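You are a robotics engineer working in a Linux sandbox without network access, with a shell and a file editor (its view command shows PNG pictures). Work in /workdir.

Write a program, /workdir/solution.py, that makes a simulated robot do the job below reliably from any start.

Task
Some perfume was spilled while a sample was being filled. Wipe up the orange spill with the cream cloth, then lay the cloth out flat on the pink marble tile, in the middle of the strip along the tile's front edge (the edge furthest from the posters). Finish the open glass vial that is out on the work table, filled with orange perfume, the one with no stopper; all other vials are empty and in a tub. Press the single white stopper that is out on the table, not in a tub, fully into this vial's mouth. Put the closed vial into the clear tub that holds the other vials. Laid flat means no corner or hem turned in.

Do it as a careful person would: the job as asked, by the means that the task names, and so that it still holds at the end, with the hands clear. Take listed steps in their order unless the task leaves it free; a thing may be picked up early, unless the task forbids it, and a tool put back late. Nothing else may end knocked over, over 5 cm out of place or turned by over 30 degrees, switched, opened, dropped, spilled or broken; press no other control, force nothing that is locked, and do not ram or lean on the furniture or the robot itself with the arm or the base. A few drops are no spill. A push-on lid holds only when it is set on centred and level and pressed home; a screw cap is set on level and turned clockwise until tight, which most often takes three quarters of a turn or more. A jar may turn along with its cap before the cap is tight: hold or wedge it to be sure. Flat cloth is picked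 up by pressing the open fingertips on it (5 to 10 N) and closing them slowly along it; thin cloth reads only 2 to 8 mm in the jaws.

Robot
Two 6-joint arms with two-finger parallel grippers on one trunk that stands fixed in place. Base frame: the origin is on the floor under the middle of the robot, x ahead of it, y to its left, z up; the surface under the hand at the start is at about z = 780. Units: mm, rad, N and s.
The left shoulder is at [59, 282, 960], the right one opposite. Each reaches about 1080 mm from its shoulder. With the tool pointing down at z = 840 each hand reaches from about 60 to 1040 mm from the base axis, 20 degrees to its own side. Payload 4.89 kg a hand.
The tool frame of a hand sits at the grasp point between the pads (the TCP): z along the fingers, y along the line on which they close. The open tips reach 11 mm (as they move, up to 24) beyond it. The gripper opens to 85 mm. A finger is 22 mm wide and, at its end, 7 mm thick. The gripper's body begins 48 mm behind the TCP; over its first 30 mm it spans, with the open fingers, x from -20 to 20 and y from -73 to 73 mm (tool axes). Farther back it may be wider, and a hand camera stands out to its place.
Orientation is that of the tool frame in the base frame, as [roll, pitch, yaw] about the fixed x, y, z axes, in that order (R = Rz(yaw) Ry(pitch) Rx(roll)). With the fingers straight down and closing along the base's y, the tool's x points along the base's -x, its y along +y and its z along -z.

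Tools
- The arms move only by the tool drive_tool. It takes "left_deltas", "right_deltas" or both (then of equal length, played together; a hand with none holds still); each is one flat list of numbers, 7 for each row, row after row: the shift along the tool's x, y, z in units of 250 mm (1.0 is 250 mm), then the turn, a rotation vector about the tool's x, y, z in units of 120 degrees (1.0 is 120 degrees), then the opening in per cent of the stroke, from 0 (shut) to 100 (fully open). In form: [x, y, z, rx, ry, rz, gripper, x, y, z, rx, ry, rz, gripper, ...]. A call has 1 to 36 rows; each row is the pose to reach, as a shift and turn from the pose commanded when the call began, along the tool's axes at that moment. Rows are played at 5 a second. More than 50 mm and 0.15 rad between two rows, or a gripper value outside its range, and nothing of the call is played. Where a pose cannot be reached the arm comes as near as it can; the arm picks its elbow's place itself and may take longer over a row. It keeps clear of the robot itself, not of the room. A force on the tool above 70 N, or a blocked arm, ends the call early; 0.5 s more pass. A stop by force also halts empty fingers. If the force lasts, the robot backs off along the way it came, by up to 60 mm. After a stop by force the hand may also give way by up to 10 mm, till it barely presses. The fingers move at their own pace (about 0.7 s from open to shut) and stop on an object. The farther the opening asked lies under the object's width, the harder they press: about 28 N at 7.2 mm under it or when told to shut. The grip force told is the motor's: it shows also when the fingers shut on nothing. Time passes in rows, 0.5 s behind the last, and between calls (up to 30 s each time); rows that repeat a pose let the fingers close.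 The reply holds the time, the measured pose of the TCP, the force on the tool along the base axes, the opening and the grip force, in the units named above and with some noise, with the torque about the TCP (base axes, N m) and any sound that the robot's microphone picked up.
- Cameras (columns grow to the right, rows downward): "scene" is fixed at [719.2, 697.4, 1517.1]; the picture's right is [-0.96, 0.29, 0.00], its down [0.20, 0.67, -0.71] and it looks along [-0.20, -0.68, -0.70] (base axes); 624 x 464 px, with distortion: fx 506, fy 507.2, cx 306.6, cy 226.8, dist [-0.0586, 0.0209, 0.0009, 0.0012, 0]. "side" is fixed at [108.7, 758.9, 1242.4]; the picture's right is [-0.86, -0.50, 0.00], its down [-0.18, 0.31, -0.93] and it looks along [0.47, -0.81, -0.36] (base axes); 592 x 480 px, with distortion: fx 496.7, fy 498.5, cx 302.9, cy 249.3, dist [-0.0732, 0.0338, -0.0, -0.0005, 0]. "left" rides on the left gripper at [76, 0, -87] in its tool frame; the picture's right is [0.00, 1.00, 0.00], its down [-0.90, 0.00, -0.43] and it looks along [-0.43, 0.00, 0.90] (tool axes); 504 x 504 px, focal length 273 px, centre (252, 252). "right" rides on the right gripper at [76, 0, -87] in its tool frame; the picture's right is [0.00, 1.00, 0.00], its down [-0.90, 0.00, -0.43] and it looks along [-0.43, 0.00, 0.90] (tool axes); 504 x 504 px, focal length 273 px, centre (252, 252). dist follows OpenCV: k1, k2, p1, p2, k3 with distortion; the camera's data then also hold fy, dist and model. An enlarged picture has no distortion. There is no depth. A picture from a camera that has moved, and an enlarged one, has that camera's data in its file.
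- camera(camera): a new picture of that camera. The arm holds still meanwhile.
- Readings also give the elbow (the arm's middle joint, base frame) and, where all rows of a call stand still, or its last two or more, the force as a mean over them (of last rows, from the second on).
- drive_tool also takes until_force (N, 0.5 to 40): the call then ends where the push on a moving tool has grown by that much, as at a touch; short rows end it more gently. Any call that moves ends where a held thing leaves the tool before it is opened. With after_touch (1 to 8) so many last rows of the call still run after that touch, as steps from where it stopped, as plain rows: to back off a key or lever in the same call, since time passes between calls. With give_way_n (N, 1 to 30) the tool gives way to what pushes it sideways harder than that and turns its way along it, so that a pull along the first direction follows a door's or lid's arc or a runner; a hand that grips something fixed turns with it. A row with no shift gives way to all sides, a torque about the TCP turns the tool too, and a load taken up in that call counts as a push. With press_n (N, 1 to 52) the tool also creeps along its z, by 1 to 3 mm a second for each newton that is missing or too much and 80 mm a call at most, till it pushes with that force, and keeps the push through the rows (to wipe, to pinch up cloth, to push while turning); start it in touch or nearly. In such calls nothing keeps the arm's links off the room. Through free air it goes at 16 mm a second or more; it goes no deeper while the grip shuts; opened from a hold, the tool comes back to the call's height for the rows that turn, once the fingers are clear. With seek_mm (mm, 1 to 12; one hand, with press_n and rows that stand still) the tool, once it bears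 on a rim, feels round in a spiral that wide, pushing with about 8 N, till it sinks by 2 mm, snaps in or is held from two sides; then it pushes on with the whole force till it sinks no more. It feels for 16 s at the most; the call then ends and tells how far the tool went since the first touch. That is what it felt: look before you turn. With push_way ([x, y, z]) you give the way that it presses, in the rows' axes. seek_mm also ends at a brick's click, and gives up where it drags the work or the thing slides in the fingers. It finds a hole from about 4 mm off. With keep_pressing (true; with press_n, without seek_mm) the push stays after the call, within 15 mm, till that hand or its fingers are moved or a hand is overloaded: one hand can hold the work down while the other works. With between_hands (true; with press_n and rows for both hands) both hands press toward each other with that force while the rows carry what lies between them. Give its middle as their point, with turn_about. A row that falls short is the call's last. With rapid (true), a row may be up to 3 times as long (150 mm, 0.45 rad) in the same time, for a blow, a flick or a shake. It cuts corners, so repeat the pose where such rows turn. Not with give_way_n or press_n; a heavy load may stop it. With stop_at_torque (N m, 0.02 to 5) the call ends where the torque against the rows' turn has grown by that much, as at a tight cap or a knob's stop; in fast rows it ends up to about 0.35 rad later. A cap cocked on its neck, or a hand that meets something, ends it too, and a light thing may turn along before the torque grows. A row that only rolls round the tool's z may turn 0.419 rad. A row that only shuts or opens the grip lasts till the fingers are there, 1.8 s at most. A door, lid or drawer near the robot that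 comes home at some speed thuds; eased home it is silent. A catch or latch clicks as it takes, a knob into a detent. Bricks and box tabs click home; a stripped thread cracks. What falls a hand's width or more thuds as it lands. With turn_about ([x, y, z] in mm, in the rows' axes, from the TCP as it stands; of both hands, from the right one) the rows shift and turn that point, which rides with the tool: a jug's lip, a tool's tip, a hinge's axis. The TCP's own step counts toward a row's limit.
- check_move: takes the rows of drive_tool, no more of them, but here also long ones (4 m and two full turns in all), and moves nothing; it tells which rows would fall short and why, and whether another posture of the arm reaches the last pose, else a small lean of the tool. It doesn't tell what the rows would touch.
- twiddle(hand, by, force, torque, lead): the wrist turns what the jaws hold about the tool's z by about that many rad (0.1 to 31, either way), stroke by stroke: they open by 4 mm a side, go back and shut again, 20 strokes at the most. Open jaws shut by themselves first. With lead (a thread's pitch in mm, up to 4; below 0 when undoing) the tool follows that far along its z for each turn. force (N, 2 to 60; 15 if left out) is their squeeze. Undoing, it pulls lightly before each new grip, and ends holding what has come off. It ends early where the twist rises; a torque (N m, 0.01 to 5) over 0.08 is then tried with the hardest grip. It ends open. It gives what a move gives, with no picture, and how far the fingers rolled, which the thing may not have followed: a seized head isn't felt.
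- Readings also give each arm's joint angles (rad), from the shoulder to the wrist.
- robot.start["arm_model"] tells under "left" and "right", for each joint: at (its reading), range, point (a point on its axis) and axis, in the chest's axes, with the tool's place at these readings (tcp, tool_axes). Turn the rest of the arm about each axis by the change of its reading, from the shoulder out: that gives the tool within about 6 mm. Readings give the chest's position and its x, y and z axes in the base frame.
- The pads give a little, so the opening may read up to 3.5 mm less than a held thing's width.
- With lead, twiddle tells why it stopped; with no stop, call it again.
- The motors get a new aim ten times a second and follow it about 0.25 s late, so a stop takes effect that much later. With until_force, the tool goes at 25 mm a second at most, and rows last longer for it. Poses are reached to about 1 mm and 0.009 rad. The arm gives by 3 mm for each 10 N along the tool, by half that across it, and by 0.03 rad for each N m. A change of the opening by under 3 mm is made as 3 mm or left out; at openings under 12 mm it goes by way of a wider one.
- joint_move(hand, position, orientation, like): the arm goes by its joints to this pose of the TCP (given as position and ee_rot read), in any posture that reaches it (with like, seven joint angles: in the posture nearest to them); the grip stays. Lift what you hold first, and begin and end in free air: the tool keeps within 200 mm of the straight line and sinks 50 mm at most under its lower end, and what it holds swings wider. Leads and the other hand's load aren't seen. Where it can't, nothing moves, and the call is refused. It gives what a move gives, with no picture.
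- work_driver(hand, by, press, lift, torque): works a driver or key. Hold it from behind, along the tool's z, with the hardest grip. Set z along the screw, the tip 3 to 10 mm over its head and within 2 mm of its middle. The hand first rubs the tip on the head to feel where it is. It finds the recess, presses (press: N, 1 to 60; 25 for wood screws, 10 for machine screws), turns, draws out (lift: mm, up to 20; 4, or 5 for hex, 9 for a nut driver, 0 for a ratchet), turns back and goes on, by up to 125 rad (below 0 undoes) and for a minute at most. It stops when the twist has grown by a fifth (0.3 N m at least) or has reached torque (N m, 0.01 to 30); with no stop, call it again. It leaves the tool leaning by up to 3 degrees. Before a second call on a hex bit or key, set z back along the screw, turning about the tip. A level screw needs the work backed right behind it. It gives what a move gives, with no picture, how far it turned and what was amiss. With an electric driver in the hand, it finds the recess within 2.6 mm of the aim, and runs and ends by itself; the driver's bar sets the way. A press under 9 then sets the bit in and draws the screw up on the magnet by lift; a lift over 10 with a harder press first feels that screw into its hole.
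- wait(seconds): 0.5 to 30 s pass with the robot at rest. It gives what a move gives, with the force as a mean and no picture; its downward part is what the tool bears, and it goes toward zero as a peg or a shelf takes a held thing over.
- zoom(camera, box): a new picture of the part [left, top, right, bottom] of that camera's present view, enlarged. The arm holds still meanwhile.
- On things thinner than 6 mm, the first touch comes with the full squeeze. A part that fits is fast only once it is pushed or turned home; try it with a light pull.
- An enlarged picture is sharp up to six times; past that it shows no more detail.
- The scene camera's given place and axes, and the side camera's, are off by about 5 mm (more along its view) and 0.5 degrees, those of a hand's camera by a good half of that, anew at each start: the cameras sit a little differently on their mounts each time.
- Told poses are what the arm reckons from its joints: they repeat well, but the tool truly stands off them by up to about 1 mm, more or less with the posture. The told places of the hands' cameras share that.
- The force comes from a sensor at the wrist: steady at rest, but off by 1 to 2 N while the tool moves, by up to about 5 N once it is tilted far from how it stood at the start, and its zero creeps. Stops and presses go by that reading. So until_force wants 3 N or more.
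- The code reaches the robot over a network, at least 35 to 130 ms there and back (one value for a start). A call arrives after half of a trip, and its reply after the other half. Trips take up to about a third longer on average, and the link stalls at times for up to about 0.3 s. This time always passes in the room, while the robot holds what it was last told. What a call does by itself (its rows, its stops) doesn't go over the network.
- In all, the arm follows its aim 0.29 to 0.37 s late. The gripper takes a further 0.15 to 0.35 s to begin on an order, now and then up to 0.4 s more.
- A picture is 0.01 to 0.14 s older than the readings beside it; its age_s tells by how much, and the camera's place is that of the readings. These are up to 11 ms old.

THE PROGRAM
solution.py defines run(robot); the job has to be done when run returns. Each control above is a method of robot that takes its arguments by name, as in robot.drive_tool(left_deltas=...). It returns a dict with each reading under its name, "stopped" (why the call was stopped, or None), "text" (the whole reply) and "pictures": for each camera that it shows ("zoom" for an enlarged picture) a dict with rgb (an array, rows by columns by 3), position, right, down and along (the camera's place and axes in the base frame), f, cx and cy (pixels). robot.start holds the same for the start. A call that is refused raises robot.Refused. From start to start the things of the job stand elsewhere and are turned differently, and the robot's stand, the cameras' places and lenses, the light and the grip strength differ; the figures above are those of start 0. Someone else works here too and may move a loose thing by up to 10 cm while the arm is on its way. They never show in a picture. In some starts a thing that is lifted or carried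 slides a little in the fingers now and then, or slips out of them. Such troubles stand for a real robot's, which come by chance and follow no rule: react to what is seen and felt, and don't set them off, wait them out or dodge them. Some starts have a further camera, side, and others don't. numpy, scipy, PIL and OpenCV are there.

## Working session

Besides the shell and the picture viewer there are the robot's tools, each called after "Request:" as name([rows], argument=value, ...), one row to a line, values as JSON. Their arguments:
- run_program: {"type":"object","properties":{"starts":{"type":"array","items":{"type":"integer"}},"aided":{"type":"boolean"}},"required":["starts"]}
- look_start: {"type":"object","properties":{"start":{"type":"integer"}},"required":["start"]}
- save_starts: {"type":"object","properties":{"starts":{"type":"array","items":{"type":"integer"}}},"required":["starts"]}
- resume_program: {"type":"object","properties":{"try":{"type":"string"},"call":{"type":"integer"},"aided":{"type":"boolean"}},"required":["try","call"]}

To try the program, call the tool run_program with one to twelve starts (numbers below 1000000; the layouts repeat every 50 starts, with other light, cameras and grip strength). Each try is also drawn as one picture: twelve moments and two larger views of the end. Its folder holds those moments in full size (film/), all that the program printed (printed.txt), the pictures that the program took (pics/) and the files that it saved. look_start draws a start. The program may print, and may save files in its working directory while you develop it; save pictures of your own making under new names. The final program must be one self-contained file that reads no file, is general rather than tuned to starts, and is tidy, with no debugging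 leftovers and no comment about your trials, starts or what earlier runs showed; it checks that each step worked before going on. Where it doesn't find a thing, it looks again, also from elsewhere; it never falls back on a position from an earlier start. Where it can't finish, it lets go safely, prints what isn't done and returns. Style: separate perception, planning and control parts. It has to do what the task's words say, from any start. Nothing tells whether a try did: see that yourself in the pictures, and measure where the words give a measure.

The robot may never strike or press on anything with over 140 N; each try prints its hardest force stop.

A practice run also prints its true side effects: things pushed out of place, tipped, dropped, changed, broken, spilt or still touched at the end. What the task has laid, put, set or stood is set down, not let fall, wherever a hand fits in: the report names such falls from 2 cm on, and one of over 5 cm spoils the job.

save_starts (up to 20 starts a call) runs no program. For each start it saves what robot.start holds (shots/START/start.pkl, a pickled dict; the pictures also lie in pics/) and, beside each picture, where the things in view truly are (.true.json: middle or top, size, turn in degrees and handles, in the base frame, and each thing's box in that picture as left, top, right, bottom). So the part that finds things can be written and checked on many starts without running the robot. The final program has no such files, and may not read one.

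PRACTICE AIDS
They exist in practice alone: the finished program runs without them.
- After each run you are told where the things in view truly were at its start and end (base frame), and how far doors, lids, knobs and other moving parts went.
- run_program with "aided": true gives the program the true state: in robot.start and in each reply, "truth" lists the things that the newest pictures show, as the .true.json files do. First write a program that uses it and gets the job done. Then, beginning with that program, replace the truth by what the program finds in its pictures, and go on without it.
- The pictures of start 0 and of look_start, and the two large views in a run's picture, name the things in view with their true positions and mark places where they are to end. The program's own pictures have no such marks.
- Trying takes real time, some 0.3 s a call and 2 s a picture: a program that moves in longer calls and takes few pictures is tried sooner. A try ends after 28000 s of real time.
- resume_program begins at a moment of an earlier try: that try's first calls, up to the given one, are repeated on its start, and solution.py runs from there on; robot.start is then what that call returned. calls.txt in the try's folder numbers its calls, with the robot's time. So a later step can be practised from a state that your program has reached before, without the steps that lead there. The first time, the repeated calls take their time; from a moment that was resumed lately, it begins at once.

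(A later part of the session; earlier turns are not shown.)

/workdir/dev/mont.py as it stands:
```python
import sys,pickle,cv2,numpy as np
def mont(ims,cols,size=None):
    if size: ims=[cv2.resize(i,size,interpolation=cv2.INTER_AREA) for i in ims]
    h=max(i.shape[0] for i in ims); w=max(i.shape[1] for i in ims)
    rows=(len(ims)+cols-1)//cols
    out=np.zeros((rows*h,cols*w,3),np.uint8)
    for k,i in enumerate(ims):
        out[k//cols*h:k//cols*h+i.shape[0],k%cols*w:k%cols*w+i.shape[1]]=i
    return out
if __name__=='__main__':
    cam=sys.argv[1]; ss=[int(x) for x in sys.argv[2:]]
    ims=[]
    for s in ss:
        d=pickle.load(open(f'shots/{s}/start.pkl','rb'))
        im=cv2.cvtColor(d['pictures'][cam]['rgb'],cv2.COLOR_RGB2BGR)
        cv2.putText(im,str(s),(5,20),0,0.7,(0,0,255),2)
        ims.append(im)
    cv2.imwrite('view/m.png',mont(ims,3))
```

View /workdir/view/m.png

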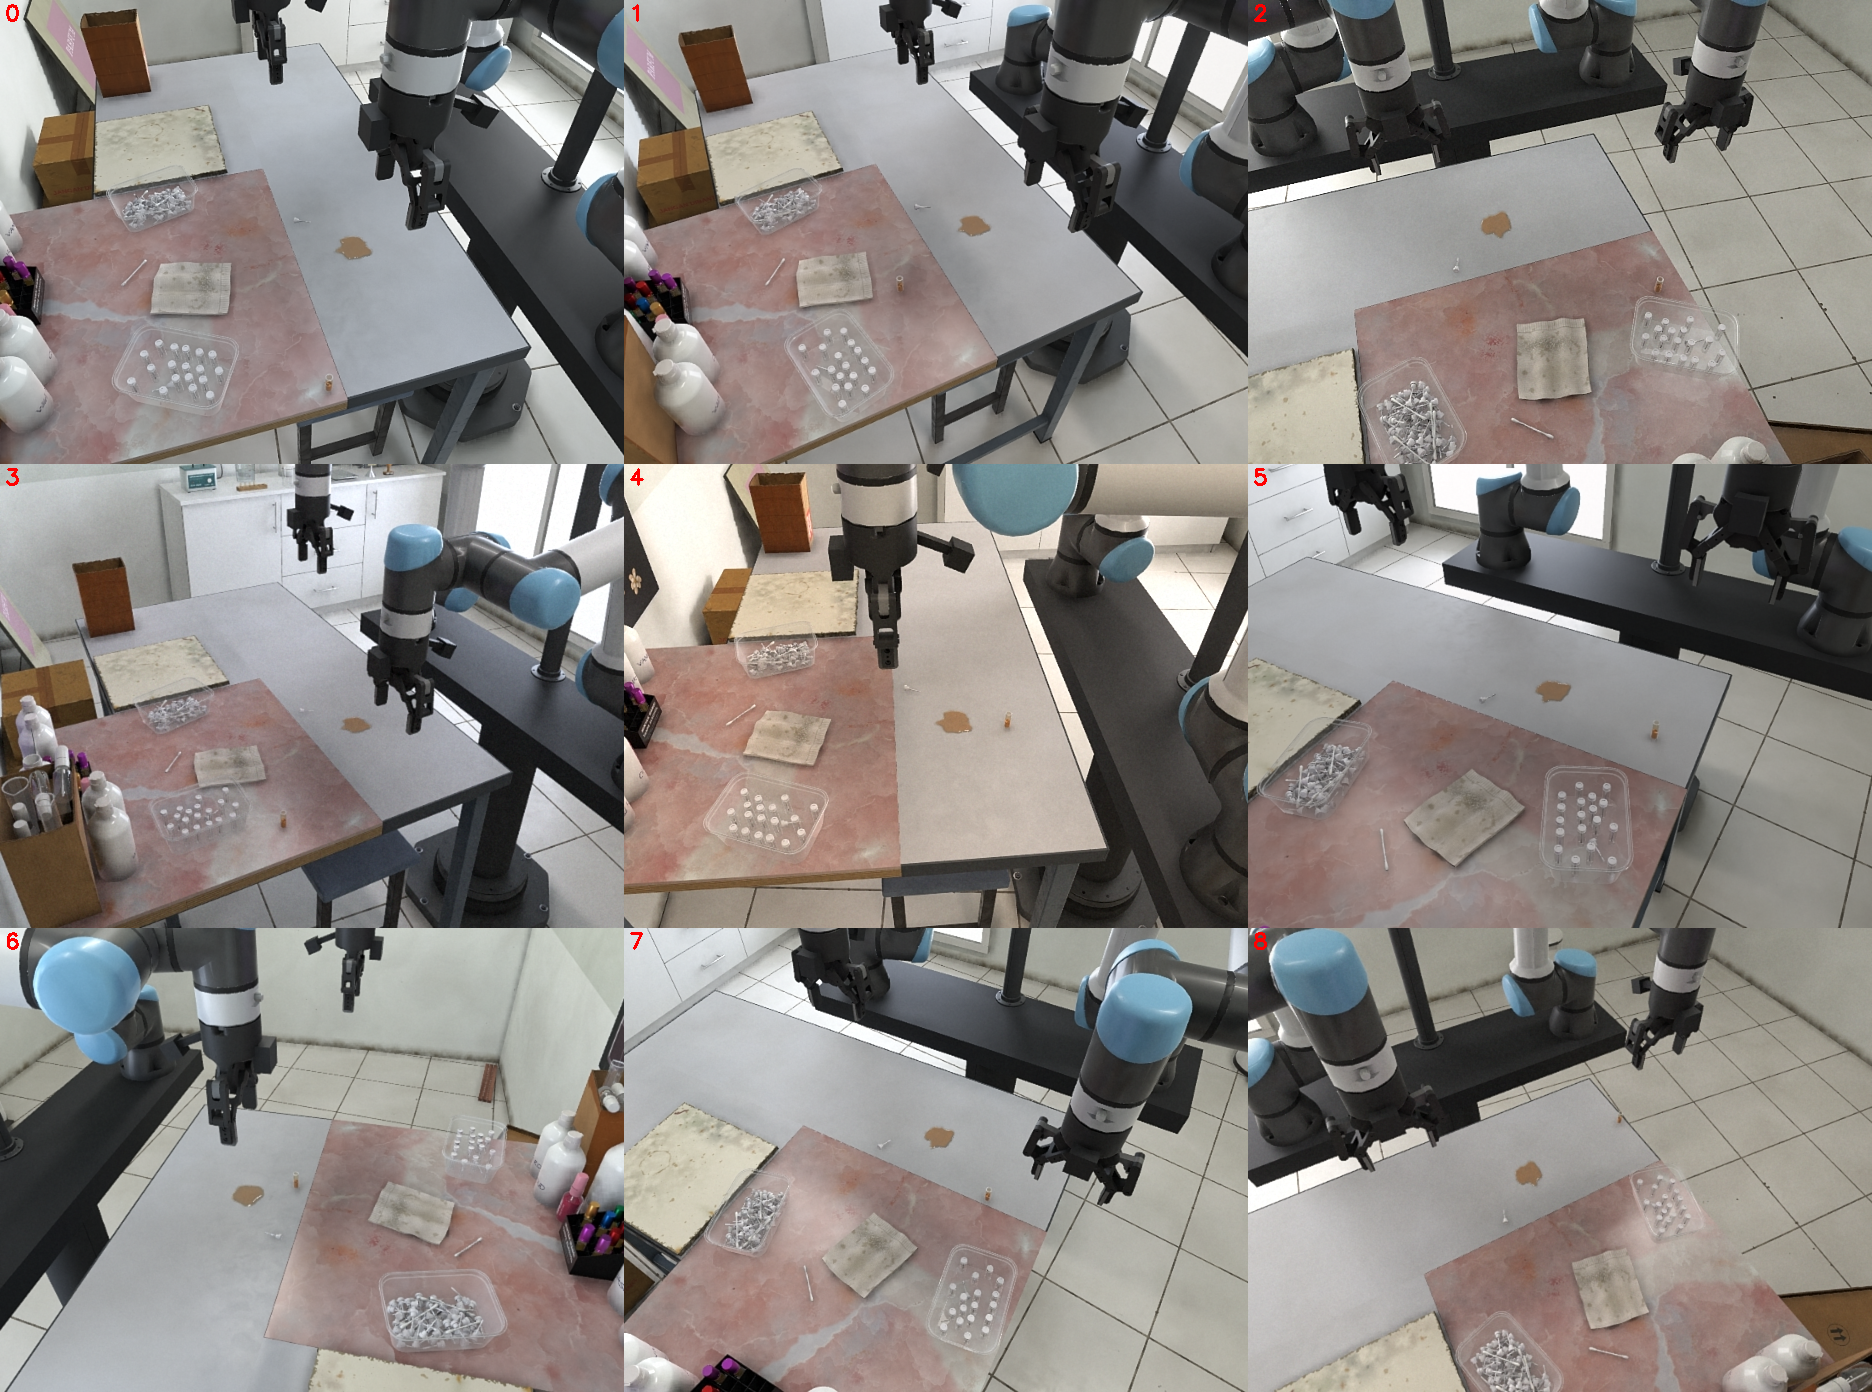

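```bash
cd /workdir; cat > dev/truth.py <<'E'
import json,pickle,glob
import numpy as np
def things(s):
    out=[]
    for f in sorted(glob.glob(f'/workdir/shots/{s}/pics/*.true.json')):
        for t in json.load(open(f))['things']:
            key=(t['name'],str(t.get('centre',t.get('top'))))
            if key not in [k for k,_ in out]: out.append((key,t))
    return [t for _,t in out]
E
cat > dev/summ.py <<'E'
from truth import *
names=set()
for s in range(40):
    T=things(s)
    names|={t['name'] for t in T}
    e=[t for t in T if t['name'].startswith('pink')][0]; o=np.array(e['top'])*[1,1,0]
    v=[np.array(t['centre'])-o for t in T if t['name']=='glass vial' and t['foot_top_z'][0]<781 and t['tilt']<3]
    st=[(np.array(t['centre'])-o,t['yaw'],t['tilt']) for t in T if t['name']=='vial stopper' and t['centre'][2]<784]
    tub=[t for t in T if t['name']=='vial tub'][0]
    print(s,o[:2],'vial',v,'stop',st,'tub',np.array(tub['top'])-o,tub['yaw'],len([t for t in T if t['name']=='glass vial']))
print(names)
for t in things(7): print(t)
E
cd dev; python3 summ.py
```

```text
0 [630.  50.] vial [array([-57., 274., 798.])] stop [(array([-120.,  -99.,  783.]), 54.0, 82)] tub [163. 199. 782.] 62.0 1
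1 [680.  50.] vial [array([ 15.,  93., 798.])] stop [(array([-120.,  -99.,  783.]), 54.0, 82)] tub [172. 216. 782.] 13.0 1
2 [680.   0.] vial [array([ 56., 244., 798.])] stop [(array([-120.,  -99.,  783.]), 54.0, 82)] tub [179. 226. 782.] 149.0 4
3 [680. -50.] vial [array([ 94., 225., 798.])] stop [(array([-120.,  -99.,  783.]), 54.0, 82)] tub [231. 160. 782.] -88.0 5
4 [630.  50.] vial [array([-298.,   19.,  798.])] stop [(array([-120.,  -99.,  783.]), 54.0, 82)] tub [124. 220. 782.] -110.0 1
5 [680. -50.] vial [array([-166.,  215.,  798.])] stop [(array([-120.,  -99.,  783.]), 54.0, 82)] tub [ 75. 192. 782.] 114.0 2
6 [680.   0.] vial [array([-110.,   41.,  798.])] stop [(array([-120.,  -99.,  783.]), 54.0, 82)] tub [241. 206. 782.] -8.0 1
7 [680.  50.] vial [array([-95., 164., 798.])] stop [] tub [126. 228. 782.] -82.0 4
8 [680.  50.] vial [array([-230.,  279.,  798.])] stop [] tub [ 36. 212. 782.] -106.0 3
9 [680. -50.] vial [array([ 53., -87., 798.])] stop [] tub [270. 188. 782.] 5.0 1
10 [630. -50.] vial [array([-51., -15., 798.])] stop [(array([-120.,  -99.,  783.]), 54.0, 82)] tub [ 47. 219. 782.] -19.0 1
11 [730. -50.] vial [array([-71., 275., 798.])] stop [(array([-120.,  -99.,  783.]), 54.0, 82)] tub [ 55. 230. 782.] 80.0 4
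12 [630.  50.] vial [array([-55., 133., 798.])] stop [(array([-120.,  -99.,  783.]), 54.0, 82)] tub [231. 214. 782.] 116.0 1
13 [680.   0.] vial [array([-81., -36., 798.])] stop [] tub [ 86. 232. 782.] 82.0 3
14 [730. -50.] vial [array([ 25.,  52., 798.])] stop [(array([-120.,  -99.,  783.]), 54.0, 82)] tub [ 77. 189. 782.] -88.0 4
15 [680.   0.] vial [array([-106.,   20.,  798.])] stop [(array([-120.,  -99.,  783.]), 54.0, 82)] tub [ 78. 198. 782.] 61.0 1
16 [680.   0.] vial [array([ 43., 256., 798.])] stop [(array([-120.,  -99.,  783.]), 54.0, 82)] tub [198. 220. 782.] 179.0 2
17 [730.   0.] vial [array([-342.,  130.,  798.])] stop [(array([-120.,  -99.,  783.]), 54.0, 82)] tub [104. 227. 782.] 172.0 3
18 [680.   0.] vial [array([-263.,  115.,  798.])] stop [] tub [ 88. 225. 782.] -93.0 4
19 [680.   0.] vial [array([ -7.,  33., 798.])] stop [] tub [134. 179. 782.] 71.0 5
20 [730.   0.] vial [array([ -1., -93., 798.])] stop [(array([-120.,  -99.,  783.]), 54.0, 82)] tub [230. 227. 782.] 61.0 1
21 [730.  50.] vial [array([-107.,  274.,  798.])] stop [(array([-120.,  -99.,  783.]), 54.0, 82)] tub [208. 238. 782.] 69.0 5
22 [680.   0.] vial [array([-55.,  31., 798.])] stop [(array([-120.,  -99.,  783.]), 54.0, 82)] tub [181. 220. 782.] 38.0 1
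23 [680.   0.] vial [array([ 20.,  45., 798.])] stop [] tub [ 49. 212. 782.] -62.0 4
24 [680.   0.] vial [array([  9., -13., 798.])] stop [] tub [ 79. 207. 782.] 157.0 4
25 [630. -50.] vial [array([-89.,  25., 798.])] stop [] tub [ 65. 199. 782.] 41.0 3
26 [730.   0.] vial [array([-213.,  123.,  798.])] stop [(array([-120.,  -99.,  783.]), 54.0, 82)] tub [139. 222. 782.] -165.0 3
27 [680. -50.] vial [array([-99.,  -7., 798.])] stop [] tub [ 95. 226. 782.] 139.0 4
28 [680. -50.] vial [array([-320.,   48.,  798.])] stop [(array([-120.,  -99.,  783.]), 54.0, 82)] tub [ 65. 216. 782.] -61.0 5
29 [680.   0.] vial [array([-18., 267., 798.])] stop [(array([-120.,  -99.,  783.]), 54.0, 82)] tub [131. 198. 782.] -102.0 2
30 [630. -50.] vial [array([-194.,  165.,  798.])] stop [(array([-120.,  -99.,  783.]), 54.0, 82)] tub [247. 236. 782.] -3.0 1
31 [680.   0.] vial [array([-226.,   83.,  798.])] stop [(array([-120.,  -99.,  783.]), 54.0, 82)] tub [154. 196. 782.] 88.0 3
32 [680. -50.] vial [array([ 14.,  41., 798.])] stop [(array([-120.,  -99.,  783.]), 54.0, 82)] tub [  2. 232. 782.] -87.0 4
33 [730.  50.] vial [array([-197.,  132.,  798.])] stop [(array([-120.,  -99.,  783.]), 54.0, 82)] tub [146. 235. 782.] -71.0 3
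34 [730.  50.] vial [array([-215.,  182.,  798.])] stop [] tub [ 83. 213. 782.] 125.0 4
35 [630.  50.] vial [array([-293.,   55.,  798.])] stop [(array([-120.,  -99.,  783.]), 54.0, 82)] tub [112. 210. 782.] 37.0 3
36 [630. -50.] vial [array([-103.,  -30.,  798.])] stop [] tub [ 82. 220. 782.] -96.0 5
37 [730.   0.] vial [array([-326.,  136.,  798.])] stop [(array([-120.,  -99.,  783.]), 54.0, 82)] tub [247. 223. 782.] 162.0 1
38 [680. -50.] vial [array([-52., 290., 798.])] stop [(array([-120.,  -99.,  783.]), 54.0, 82)] tub [184. 211. 782.] -166.0 1
39 [630.   0.] vial [array([ 31.,  -4., 798.])] stop [] tub [252. 204. 782.] 174.0 1
{'cleaning cloth', 'vial stopper', 'cotton bud', 'glass vial', 'vial tub', 'pink tile front edge'}
{'name': 'cleaning cloth', 'centre': [804.0, 65.0, 784.0], 'corners': [[883.0, 104.0, 786.0], [751.0, 141.0, 785.0], [723.0, 24.0, 783.0], [856.0, -10.0, 784.0]], 'top_z': 789.0, 'own_corners': [[751.0, 141.0, 785.0], [723.0, 24.0, 783.0], [856.0, -10.0, 784.0], [883.0, 104.0, 786.0]], 'lies_open': 0.98, 'box': [16, 219, 105, 313]}
{'name': 'pink tile front edge', 'top': [680.0, 50.0, 780.0], 'size': [520.0, 140.0], 'yaw': -90.0}
{'name': 'glass vial', 'centre': [585.0, 214.0, 798.0], 'size': [12.0, 12.0, 36.0], 'yaw': -67.0, 'tilt': 0, 'foot_top_z': [780.0, 816.0], 'box': [117, 101, 139, 114]}
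{'name': 'vial tub', 'top': [806.0, 278.0, 782.0], 'size': [86.0, 138.0], 'yaw': -82.0}
{'name': 'vial stopper', 'centre': [754.0, 308.0, 804.0], 'size': [12.0, 12.0, 36.0], 'yaw': 120.0, 'tilt': 0, 'foot_top_z': [786.0, 822.0], 'box': [212, 240, 221, 254]}
{'name': 'vial stopper', 'centre': [742.0, 283.0, 804.0], 'size': [12.0, 12.0, 36.0], 'yaw': -166.0, 'tilt': 0, 'foot_top_z': [786.0, 822.0], 'box': [192, 232, 201, 246]}
{'name': 'vial stopper', 'centre': [781.0, 310.0, 804.0], 'size': [12.0, 12.0, 36.0], 'yaw': 46.0, 'tilt': 0, 'foot_top_z': [786.0, 822.0], 'box': [215, 256, 223, 272]}
{'name': 'vial stopper', 'centre': [765.0, 265.0, 804.0], 'size': [12.0, 12.0, 36.0], 'yaw': 83.0, 'tilt': 0, 'foot_top_z': [786.0, 822.0], 'box': [181, 247, 191, 262]}
{'name': 'vial stopper', 'centre': [799.0, 314.0, 804.0], 'size': [12.0, 12.0, 36.0], 'yaw': -28.0, 'tilt': 0, 'foot_top_z': [786.0, 822.0], 'box': [218, 268, 226, 284]}
{'name': 'glass vial', 'centre': [754.0, 308.0, 800.0], 'size': [12.0, 12.0, 36.0], 'yaw': 120.0, 'tilt': 0, 'foot_top_z': [782.0, 818.0], 'box': [212, 236, 223, 248]}
{'name': 'vial stopper', 'centre': [792.0, 282.0, 804.0], 'size': [12.0, 12.0, 36.0], 'yaw': 9.0, 'tilt': 0, 'foot_top_z': [786.0, 822.0], 'box': [195, 263, 203, 279]}
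{'name': 'glass vial', 'centre': [742.0, 283.0, 800.0], 'size': [12.0, 12.0, 36.0], 'yaw': -166.0, 'tilt': 0, 'foot_top_z': [782.0, 818.0], 'box': [194, 228, 206, 243]}
{'name': 'vial stopper', 'centre': [749.0, 235.0, 804.0], 'size': [12.0, 12.0, 36.0], 'yaw': 157.0, 'tilt': 0, 'foot_top_z': [786.0, 822.0], 'box': [157, 237, 169, 251]}
{'name': 'glass vial', 'centre': [781.0, 310.0, 800.0], 'size': [12.0, 12.0, 36.0], 'yaw': 46.0, 'tilt': 0, 'foot_top_z': [782.0, 818.0], 'box': [215, 253, 226, 267]}
{'name': 'vial stopper', 'centre': [823.0, 316.0, 804.0], 'size': [12.0, 12.0, 36.0], 'yaw': -176.0, 'tilt': 0, 'foot_top_z': [786.0, 822.0], 'box': [220, 280, 229, 297]}
{'name': 'vial stopper', 'centre': [815.0, 286.0, 804.0], 'size': [12.0, 12.0, 36.0], 'yaw': -139.0, 'tilt': 0, 'foot_top_z': [786.0, 822.0], 'box': [199, 276, 208, 293]}
```

Request:
look_start(start=7)

```text
time: 0.0
left_position: [681.4, 351.3, 1058.8]
left_ee_rot: [-3.142, 0.0, 3.141]
left_force: [0.0, 0.0, 0.0]
left_torque: [0.0, 0.0, 0.0]
left_grip_width: 85.2
left_grip_force: 0.1
left_joint angles: [-0.106, 0.297, 0.0, 1.443, 1.74, 1.571, -0.106]
left_elbow: [183.9, 426.0, 1366.8]
right_position: [545.5, -128.7, 1109.2]
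right_ee_rot: [3.141, 0.0, 3.142]
right_force: [0.0, 0.0, 0.0]
right_torque: [0.0, 0.0, 0.0]
right_grip_width: 85.2
right_grip_force: 0.0
right_joint angles: [0.302, 0.14, 0.0, 1.506, 1.646, 1.571, 0.302]
right_elbow: [114.0, -396.1, 1381.1]
chest position: [-0.2, -0.1, 960.0]
chest axes: [[1.0, 0.0, 0.0], [0.0, 1.0, 0.0], [0.0, 0.0, 1.0]]
pictures: runs/003_start7/pics/000_scene.png, runs/003_start7/pics/000_right.png, runs/003_start7/pics/000_left.png, runs/003_start7/pics/000_side.png
```

```bash
cd /workdir; python3 dev/mont.py right 1 2 3 4 5 6; cp view/m.png view/m1.png;  python3 dev/mont.py left 1 2 3 4 5 6; ls runs
```

```text
003_start7
```

View /workdir/view/m1.png

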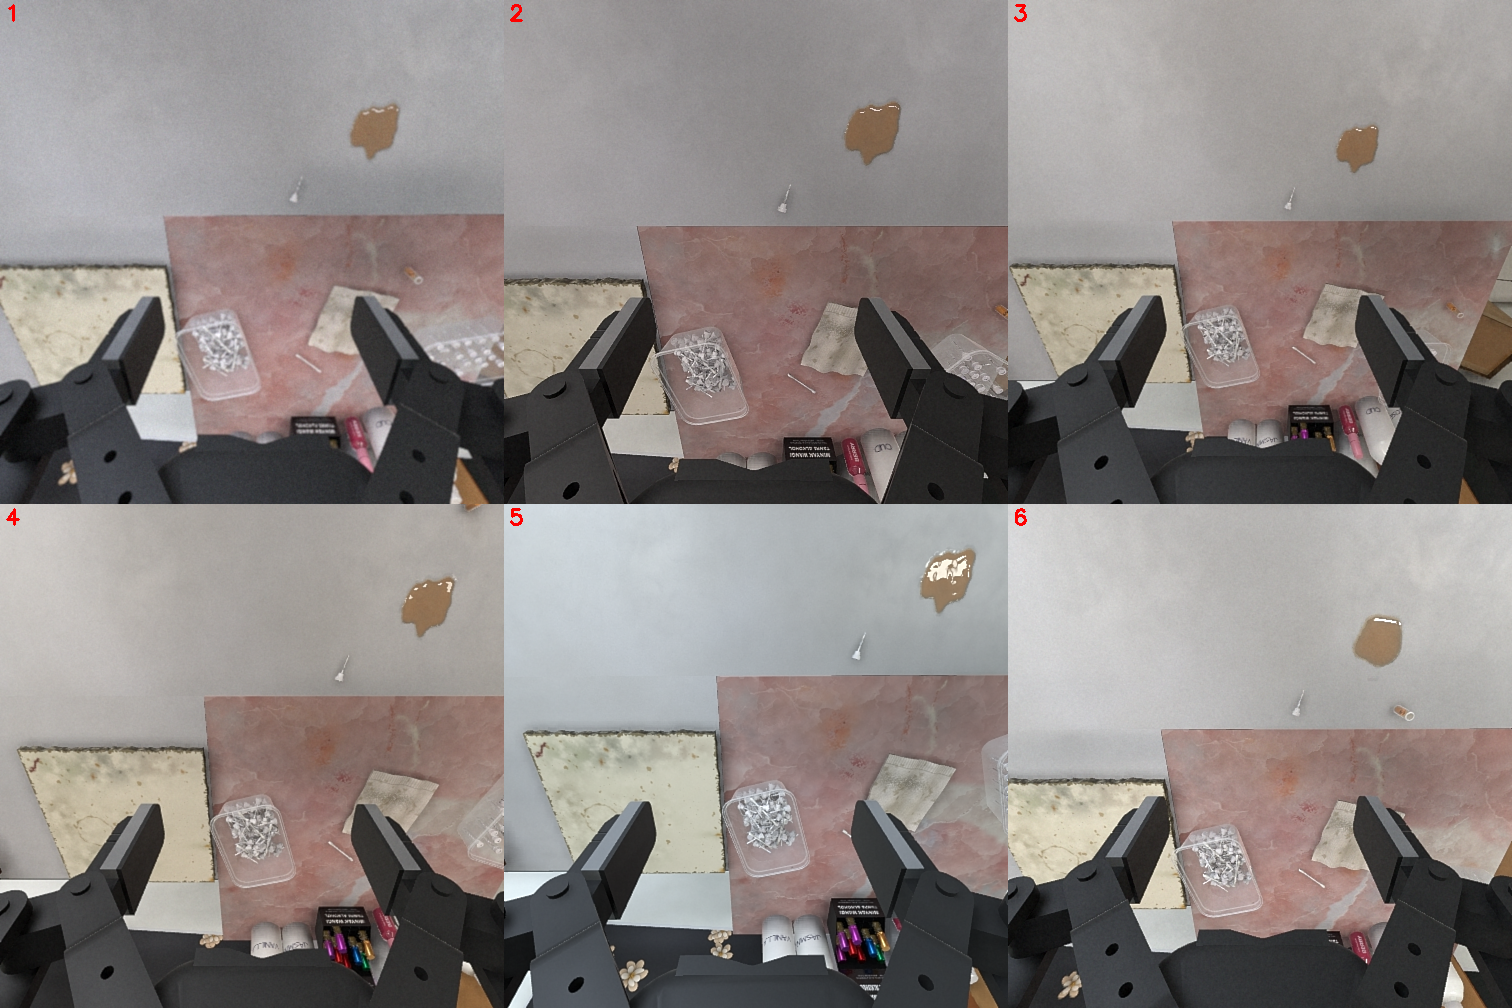

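```bash
cd /workdir; cat > dev/lib0.py <<'E'
import numpy as np, cv2, pickle
from scipy.spatial.transform import Rotation as Rot
DOWN=np.diag([-1.,1.,-1.])
def rz(a): return Rot.from_euler('z',a,degrees=True).as_matrix()
def ry(a): return Rot.from_euler('y',a,degrees=True).as_matrix()
def rx(a): return Rot.from_euler('x',a,degrees=True).as_matrix()
def ori(yaw=0,tilt=0):
    "tilt>0: fingers point forward (away from the camera side)"
    return rz(yaw)@ry(-tilt)@DOWN
CAMP=np.array([76.,0,-87]); CAMA=np.array([-0.4287,0,0.9034])
class Bot:
    def __init__(s,robot):
        s.r=robot; s.last=dict(robot.start); s.grip={h:s.last[h+'_grip_width']/0.852 for h in('left','right')}
        s.grip={h:min(100,g) for h,g in s.grip.items()}
        s.n=0
    def upd(s,rep):
        s.last.update(rep); return rep
    def pose(s,h):
        return np.array(s.last[h+'_position'],float),Rot.from_euler('xyz',s.last[h+'_ee_rot']).as_matrix()
    def rows(s,h,poses):
        p0,R0=s.pose(h); out=[]
        for p,R,g in poses:
            out+=list(R0.T@(p-p0)/250)+list(Rot.from_matrix(R0.T@R).as_rotvec()/np.radians(120))+[g]
        return [float(x) for x in out]
    def line(s,a,b,step=45,turn=0.13,nmin=1):
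        (p0,R0,g0),(p1,R1,g1)=a,b
        rv=Rot.from_matrix(R0.T@R1).as_rotvec()
        n=int(max(nmin,np.ceil(np.linalg.norm(p1-p0)/step),np.ceil(np.linalg.norm(rv)/turn)))
        return [(p0+(p1-p0)*k/n,R0@Rot.from_rotvec(rv*k/n).as_matrix(),g1) for k in range(1,n+1)]
    def play(s,h,poses,**kw):
        for i in range(0,len(poses),36):
            rep=s.upd(s.r.drive_tool(**{h+'_deltas':s.rows(h,poses[i:i+36])},**kw))
            if rep['stopped']: print('stopped:',rep['stopped']); break
        s.grip[h]=poses[-1][2]
        return rep
    def move(s,h,p=None,R=None,g=None,step=45,hold=0,nmin=1,**kw):
        p0,R0=s.pose(h)
        p=p0 if p is None else np.array(p,float); R=R0 if R is None else R; g=s.grip[h] if g is None else g
        L=s.line((p0,R0,g),(p,R,g),step,nmin=nmin); L+=[L[-1]]*hold
        return s.play(h,L,**kw)
    def look(s,h,target,dist,R,**kw):
        return s.move(h,np.array(target)-dist*(R@CAMA)-R@CAMP,R,**kw)
    def cam(s,c,name=None):
        rep=s.upd(s.r.camera(camera=c)); pic=rep['pictures'][c]; s.save(pic,name); return pic
    def zoom(s,c,box,name=None):
        rep=s.upd(s.r.zoom(camera=c,box=[int(round(b)) for b in box])); pic=rep['pictures']['zoom']; s.save(pic,name); return pic
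    def save(s,pic,name):
        if name:
            d=dict(pic); d['state']={k:v for k,v in s.last.items() if k not in('pictures','text','arm_model')}
            pickle.dump(d,open(name+'.pkl','wb'))
    def zoomat(s,c,P,half,name=None,pic=None):
        if c in('left','right'):
            p,R=s.pose(c); q=R.T@(np.array(P)-p)-CAMP
            dn=np.array([-0.9034,0,-0.4287]); z=q@CAMA
            u,v=252+272.8*q[1]/z,252+272.8*(q@dn)/z
            u=np.clip(u,half,504-half); v=np.clip(v,half,504-half)
        else:
            u,v=proj(s.r.start['pictures'][c],P)
        return s.zoom(c,[u-half,v-half,u+half,v+half],name)
    def show(s,h,tag=''):
        L=s.last; print(tag,'t',L['time'],h,L[h+'_position'],L[h+'_ee_rot'],'F',L[h+'_force'],'T',L[h+'_torque'],'w',L[h+'_grip_width'],L[h+'_grip_force'])
def proj(pic,P):
    d=np.array(P,float)-pic['position']; z=d@pic['along']
    return pic['cx']+pic['f']*(d@pic['right'])/z,pic['cy']+pic.get('fy',pic['f'])*(d@pic['down'])/z
E
cat > dev/e1.py <<'E'
def run(robot):
    b=Bot(robot)
    print(robot.start.get('truth'))
    S=np.array([510,-49,783.]); V=np.array([573,324,798.]); T=np.array([793,249,800.]); C=np.array([754,65,784.])
    rep=b.look('right',S,200,ori(0,-25.4)); print(rep['text']); print(list(rep['pictures']))
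    b.cam('right','s_top'); z=b.zoomat('right',S,42,'s_topz'); print({k:(v if k!='rgb' else v.shape) for k,v in z.items()})
    b.look('right',S,230,ori(90,20)); b.show('right')
    b.zoomat('right',S,42,'s_sidez')
    b.move('right',[500,-250,1050],ori())
    b.look('left',V,200,ori(0,-25.4)); b.show('left')
    b.zoomat('left',V,42,'v_topz')
    b.look('left',V,240,ori(0,35)); b.show('left')
    b.zoomat('left',V,42,'v_sidez')
    b.move('left',[650,250,1000],ori())
    b.look('left',T,230,ori(0,-25.4)); b.show('left')
    b.cam('left','t_top')
    b.zoomat('left',T,126,'t_topz')
    b.look('left',T,280,ori(0,25)); b.show('left')
    b.zoomat('left',T,126,'t_sidez')
    b.look('left',C,250,ori(0,-25.4)); b.show('left')
    b.zoomat('left',C,126,'c_topz')
    rep=b.move('left',g=0,hold=3); print(rep['text'])
    b.cam('left','closed')
E
cat dev/lib0.py dev/e1.py > solution.py
```

```text
(no output)
```

Request:
run_program(starts=[0], aided=true)

```text
start 0: the program ran to its end; ended at 26 s after 20 calls; force stops 0; side effects: none; picture: runs/004_start0/film.png
truly, at the start (base frame, mm): cleaning cloth middle [754.0, 65.0, 784.0], its own corners [[701.0, 141.0, 785.0], [673.0, 24.0, 783.0], [806.0, -10.0, 784.0], [833.0, 104.0, 786.0]], 98% lying open; pink tile front edge top [630.0, 50.0, 780.0], turned -90.0 degrees; glass vial middle [573.0, 324.0, 798.0], turned 55.0 degrees; vial tub top [793.0, 249.0, 782.0], turned 62.0 degrees; vial stopper middle [510.0, -49.0, 783.0], turned 54.0 degrees; vial stopper middle [744.0, -170.0, 794.0], turned -130.0 degrees; vial stopper middle [745.0, -164.0, 785.0], turned -127.0 degrees; vial stopper middle [744.0, -166.0, 789.0], turned -145.0 degrees; vial stopper middle [750.0, -162.0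, 788.0], turned -173.0 degrees; vial stopper middle [763.0, -162.0, 788.0], turned -118.0 degrees; vial stopper middle [755.0, -154.0, 794.0], turned -103.0 degrees; vial stopper middle [765.0, -189.0, 798.0], turned -152.0 degrees; vial stopper middle [745.0, -175.0, 788.0], turned -4.0 degrees; vial stopper middle [752.0, -170.0, 791.0], turned -58.0 degrees; vial stopper middle [775.0, -152.0, 797.0], turned 11.0 degrees; cotton bud middle [775.0, -179.0, 802.0], turned -138.0 degrees
truly, at the end (base frame, mm): cleaning cloth middle [754.0, 65.0, 784.0], its own corners [[701.0, 141.0, 785.0], [673.0, 24.0, 783.0], [806.0, -10.0, 784.0], [833.0, 104.0, 786.0]], 98% lying open; pink tile front edge top [630.0, 50.0, 780.0], turned -90.0 degrees; glass vial middle [573.0, 324.0, 798.0], turned 55.0 degrees; vial tub top [793.0, 249.0, 782.0], turned 62.0 degrees; vial stopper middle [818.0, 194.0, 804.0], turned -96.0 degrees; vial stopper middle [795.0, 208.0, 804.0], turned -170.0 degrees; cotton bud middle [857.0, -4.0, 782.0], turned -132.0 degrees; glass vial middle [818.0, 194.0, 800.0], turned -96.0 degrees; vial stopper middle [778.0, 216.0, 804.0], turned 116.0 degrees; vial stopper middle [843.0, 208.0, 804.0], turned -22.0 degrees; glass vial middle [795.0, 208.0, 800.0], turned -170.0 degrees; vial stopper middle [757.0, 228.0, 804.0], turned -32.0 degrees; glass vial middle [778.0, 216.0, 800.0], turned 116.0 degrees; glass vial middle [843.0, 208.0, 800.0], turned -22.0 degrees; vial stopper middle [802.0, 238.0, 804.0], turned 153.0 degrees; glass vial middle [757.0, 228.0, 800.0], turned -32.0 degrees
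9.0]}]
time: 2.0
left_position: [483.7, 283.5, 1127.4]
left_ee_rot: [-3.142, 0.0, 3.141]
left_force: [-0.1, 0.7, 0.0]
left_torque: [-0.1, -0.02, 0.0]
left_grip_width: 85.2
left_grip_force: 0.1
left_joint angles: [0.005, -0.159, 0.0, 1.756, 1.595, 1.571, 0.005]
left_elbow: [-7.2, 412.9, 1380.0]
right_position: [540.9, -48.1, 871.6]
right_ee_rot: [3.136, -0.442, -3.137]
right_force: [-0.1, 0.7, -0.1]
right_torque: [-0.06, -0.02, 0.03]
right_grip_width: 85.2
right_grip_force: 0.1
right_joint angles: [0.372, 0.599, 0.0, 1.45, 1.634, 1.412, 0.333]
right_elbow: [281.0, -327.0, 1311.1]
right joints allow a turn about the tool's z of: [2.618, -3.316]
chest position: [-0.1, 0.0, 960.1]
chest axes: [[1.0, 0.0001, 0.0], [-0.0001, 1.0, 0.0], [0.0, 0.0, 1.0]]
[]
{'position': array([508.1, -48.9, 981.7]), 'right': array([-0.0022,  1.    ,  0.0062]), 'down': array([1.    , 0.0022, 0.0034]), 'along': array([ 0.0034,  0.0062, -1.    ]), 'f': 1636.7, 'cx': 264.0, 'cy': 246.0, 'age_s': 0.026, 'rgb': (504, 504, 3)}
 t 5.9 right [510.7, -112.0, 889.5] [-3.142, 0.346, -1.575] F [-0.5, 1.5, 0.3] T [-0.19, -0.02, 0.02] w 85.2 0.1
 t 11.5 left [604.4, 323.4, 886.4] [-3.138, -0.447, 3.14] F [-0.1, -0.9, 0.8] T [0.1, -0.06, -0.06] w 85.2 0.0
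 t 14.1 left [476.9, 324.7, 888.6] [3.138, 0.616, 3.138] F [0.2, 1.3, 0.2] T [-0.09, 0.0, -0.09] w 85.2 0.0
 t 17.9 left [824.1, 249.5, 918.8] [3.138, -0.441, -3.138] F [-1.0, -0.2, 0.5] T [0.0, -0.11, -0.02] w 85.2 0.1
 t 20.4 left [683.4, 248.9, 932.6] [-3.138, 0.433, -3.14] F [-0.5, 1.9, 0.5] T [-0.18, -0.05, -0.11] w 85.2 0.0
 t 22.9 left [780.6, 72.0, 922.2] [-3.14, -0.407, -3.14] F [-0.6, 0.0, 0.7] T [0.0, -0.1, -0.01] w 85.2 0.1
time: 25.5
left_position: [780.6, 72.0, 921.9]
left_ee_rot: [-3.14, -0.408, -3.14]
left_force: [-0.5, -0.2, 0.3]
left_mean force: [-0.75, -0.32, 0.28]
left_torque: [0.0, -0.06, -0.02]
left_grip_width: 0.0
left_grip_force: 22.6
left_joint angles: [0.251, 1.248, 0.0, 0.098, 0.949, 1.47, 0.232]
left_elbow: [449.1, 313.2, 1095.1]
right_position: [499.9, -250.0, 1050.1]
right_ee_rot: [-3.14, -0.002, 3.141]
right_force: [-0.7, 0.9, -0.6]
right_mean force: [-0.61, 1.14, -0.53]
right_torque: [-0.14, -0.07, -0.01]
right_grip_width: 85.2
right_grip_force: 0.1
right_joint angles: [0.082, -0.066, 0.0, 1.873, 1.805, 1.573, 0.082]
right_elbow: [31.0, -414.9, 1383.9]
left joints allow a turn about the tool's z of: [3.142, -2.793]
chest position: [-0.1, -0.1, 960.1]
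chest axes: [[1.0, 0.0, 0.0], [0.0, 1.0, 0.0], [0.0, 0.0, 1.0]]
```

```bash
cd /workdir; ls runs/004_start0 runs/004_start0/pics; cat runs/004_start0/calls.txt | cut -c1-150| head -30; cat > dev/pm.py <<'E'
import sys,glob,cv2,os
from mont import mont
cols=int(sys.argv[1]); fs=sys.argv[2:]
size=None
if fs[0].isdigit(): size=int(fs[0]); fs=fs[1:]
ims=[]
for f in fs:
    im=cv2.imread(f)
    if size: im=cv2.resize(im,(size,int(size*im.shape[0]/im.shape[1])),interpolation=cv2.INTER_AREA)
    cv2.putText(im,os.path.basename(f)[:-4],(5,16),0,0.5,(0,0,255),1); ims.append(im)
cv2.imwrite('/workdir/view/m.jpg',mont(ims,cols),[1,92])
E
python3 dev/pm.py 3 $(ls runs/004_start0/pics/*zoom*.png) $(ls runs/004_start0/pics/*left*.png | tail -2)
```

```text
runs/004_start0:
c_topz.pkl
calls.txt
closed.pkl
film
film.png
pics
printed.txt
s_sidez.pkl
s_top.pkl
s_topz.pkl
solution.py
t_sidez.pkl
t_top.pkl
t_topz.pkl
v_sidez.pkl
v_topz.pkl

runs/004_start0/pics:
000_left.json
000_left.png
000_right.json
000_right.png
000_scene.json
000_scene.png
000_side.json
000_side.png
002_right.json
002_right.png
003_zoom.json
003_zoom.png
006_zoom.json
006_zoom.png
010_zoom.json
010_zoom.png
012_zoom.json
012_zoom.png
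016_left.json
016_left.png
017_zoom.json
017_zoom.png
019_zoom.json
019_zoom.png
021_zoom.json
021_zoom.png
024_left.json
024_left.png
1 2.0 s drive_tool
2 2.0 s camera
3 2.3 s zoom
4 5.9 s drive_tool
5 6.0 s zoom
6 9.3 s drive_tool
7 11.5 s drive_tool
8 11.6 s zoom
9 14.1 s drive_tool
10 14.2 s zoom
11 15.9 s drive_tool
12 17.9 s drive_tool
13 18.0 s camera
14 18.1 s zoom
15 20.4 s drive_tool
16 20.4 s zoom
17 22.9 s drive_tool
18 23.0 s zoom
19 25.5 s drive_tool
20 25.6 s camera
```

View /workdir/view/m.jpg

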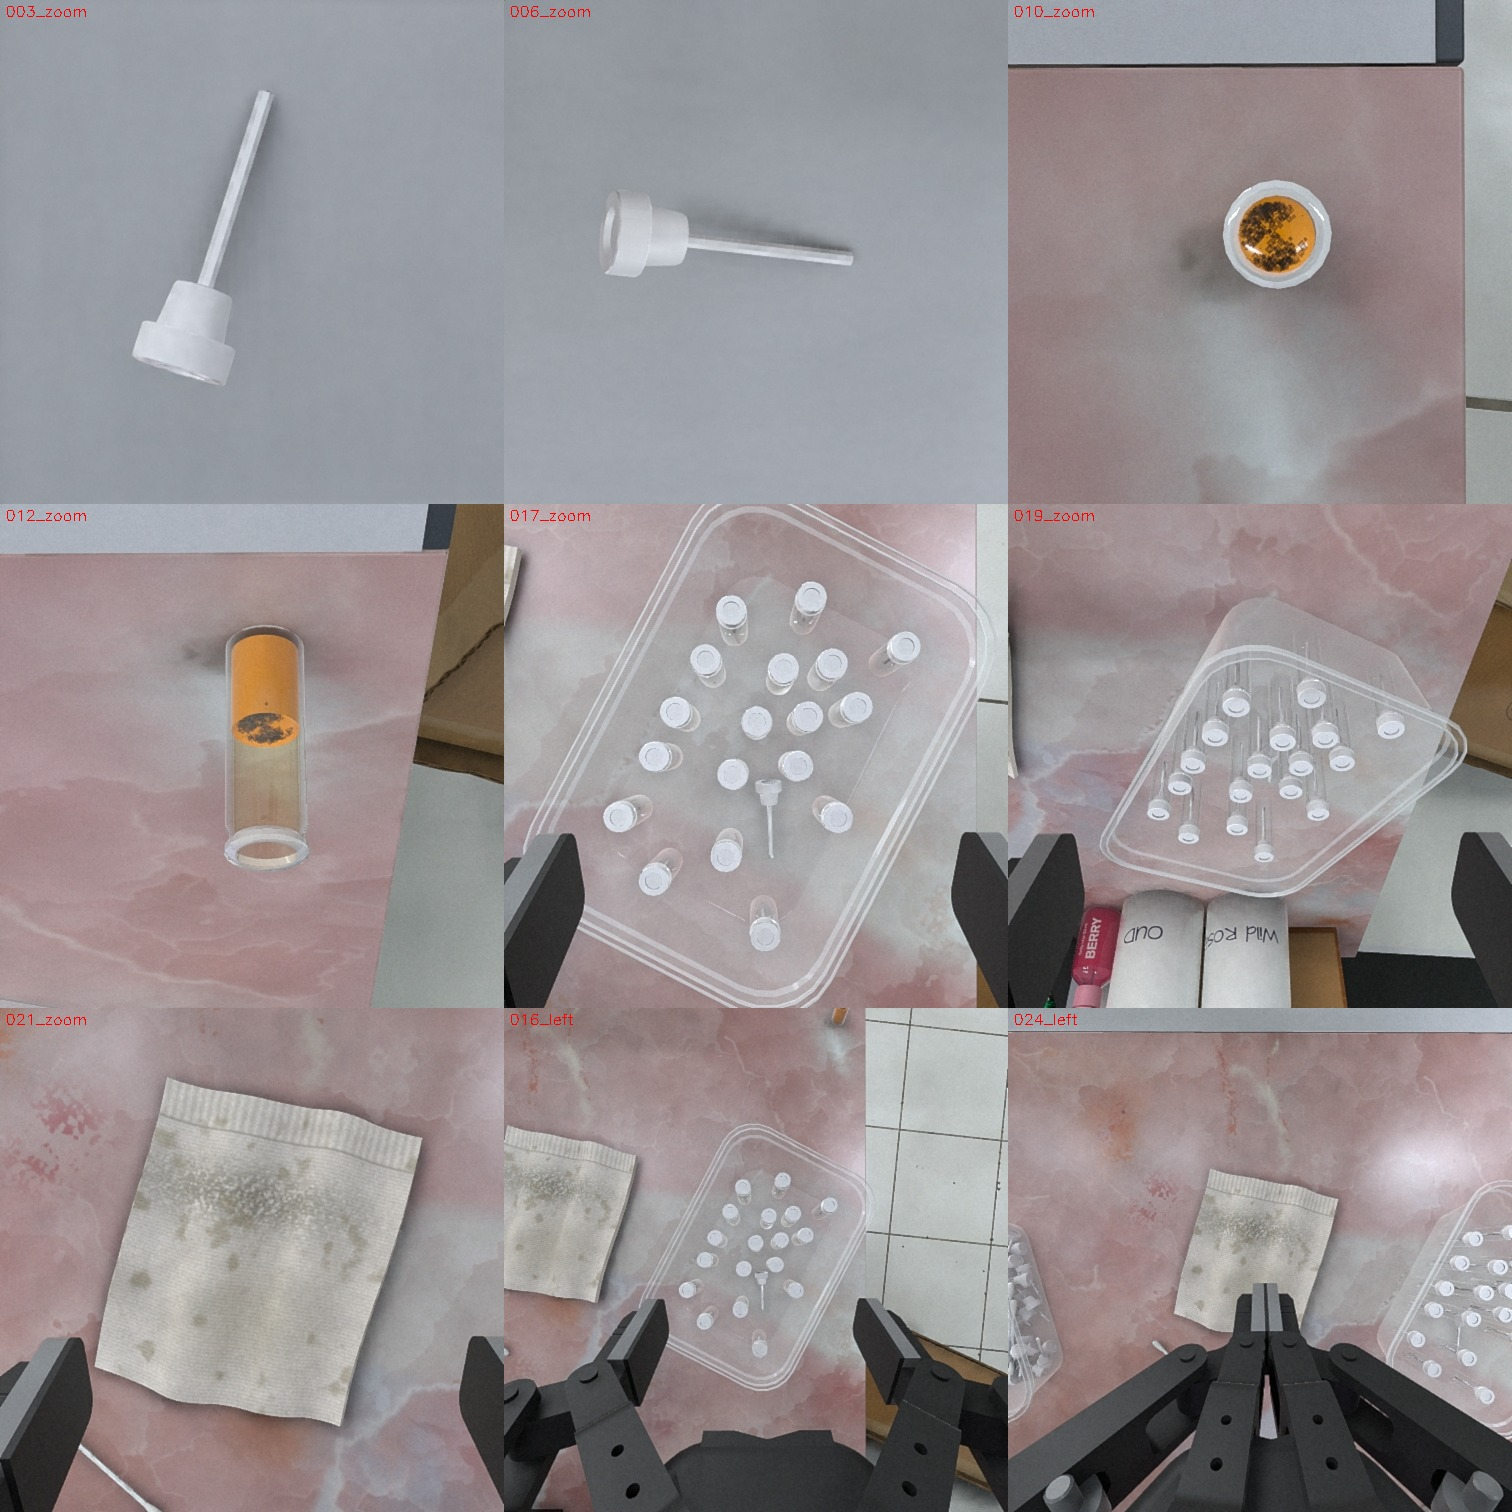

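```bash
cd /workdir; cat > dev/e2.py <<'E'
def cl(b):
    for t in b.last.get('truth',[]):
        if t['name']=='cleaning cloth': print({k:v for k,v in t.items() if k!='box'})
def run(robot):
    b=Bot(robot)
    print({t['name'] for t in robot.start['truth']})
    b.look('left',[520,60,780],330,ori(-90,20))
    for g,xy in((100,(480,-220)),(50,(480,-220)),(14,(480,-220)),(0,(480,-220)),(0,(620,-150))):
        b.move('right',[*xy,812],ori(),g=g,hold=3)
        rep=b.move('right',[*xy,785],step=2,until_force=4); b.show('right',f'touch {g}')
        b.upd(robot.wait(seconds=0.6)); b.show('right',' wait'); print(b.last['right_mean force'])
        b.move('right',[*xy,820])
    print(rep['text'])
    C=np.array([754,65,784.])
    b.move('right',[620,-100,900]);b.move('right',[754,65,900],ori(-14),g=70)
    b.move('right',[754,65,815])
    rep=b.move('right',[754,65,795],step=2,until_force=4); b.show('right')
    rep=b.move('right',hold=5,press_n=8); print(rep['text'])
    z=b.pose('right')[0][2]
    b.cam('left'); cl(b)
    for xy,yaw in(((650,60),0),((540,55),0),((435,50),0),((400,50),0),((470,50),0),((630,50),0)):
        z=b.pose('right')[0][2]
        rep=b.move('right',[*xy,z],ori(yaw),step=10,press_n=8); b.show('right'); 
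        b.cam('left'); cl(b)
    print(rep['text'])
    b.move('right',[630,50,950])
    b.cam('left'); cl(b)
    b.cam('scene'); cl(b)
E
cat dev/lib0.py dev/e2.py > solution.py
```

```text
(no output)
```

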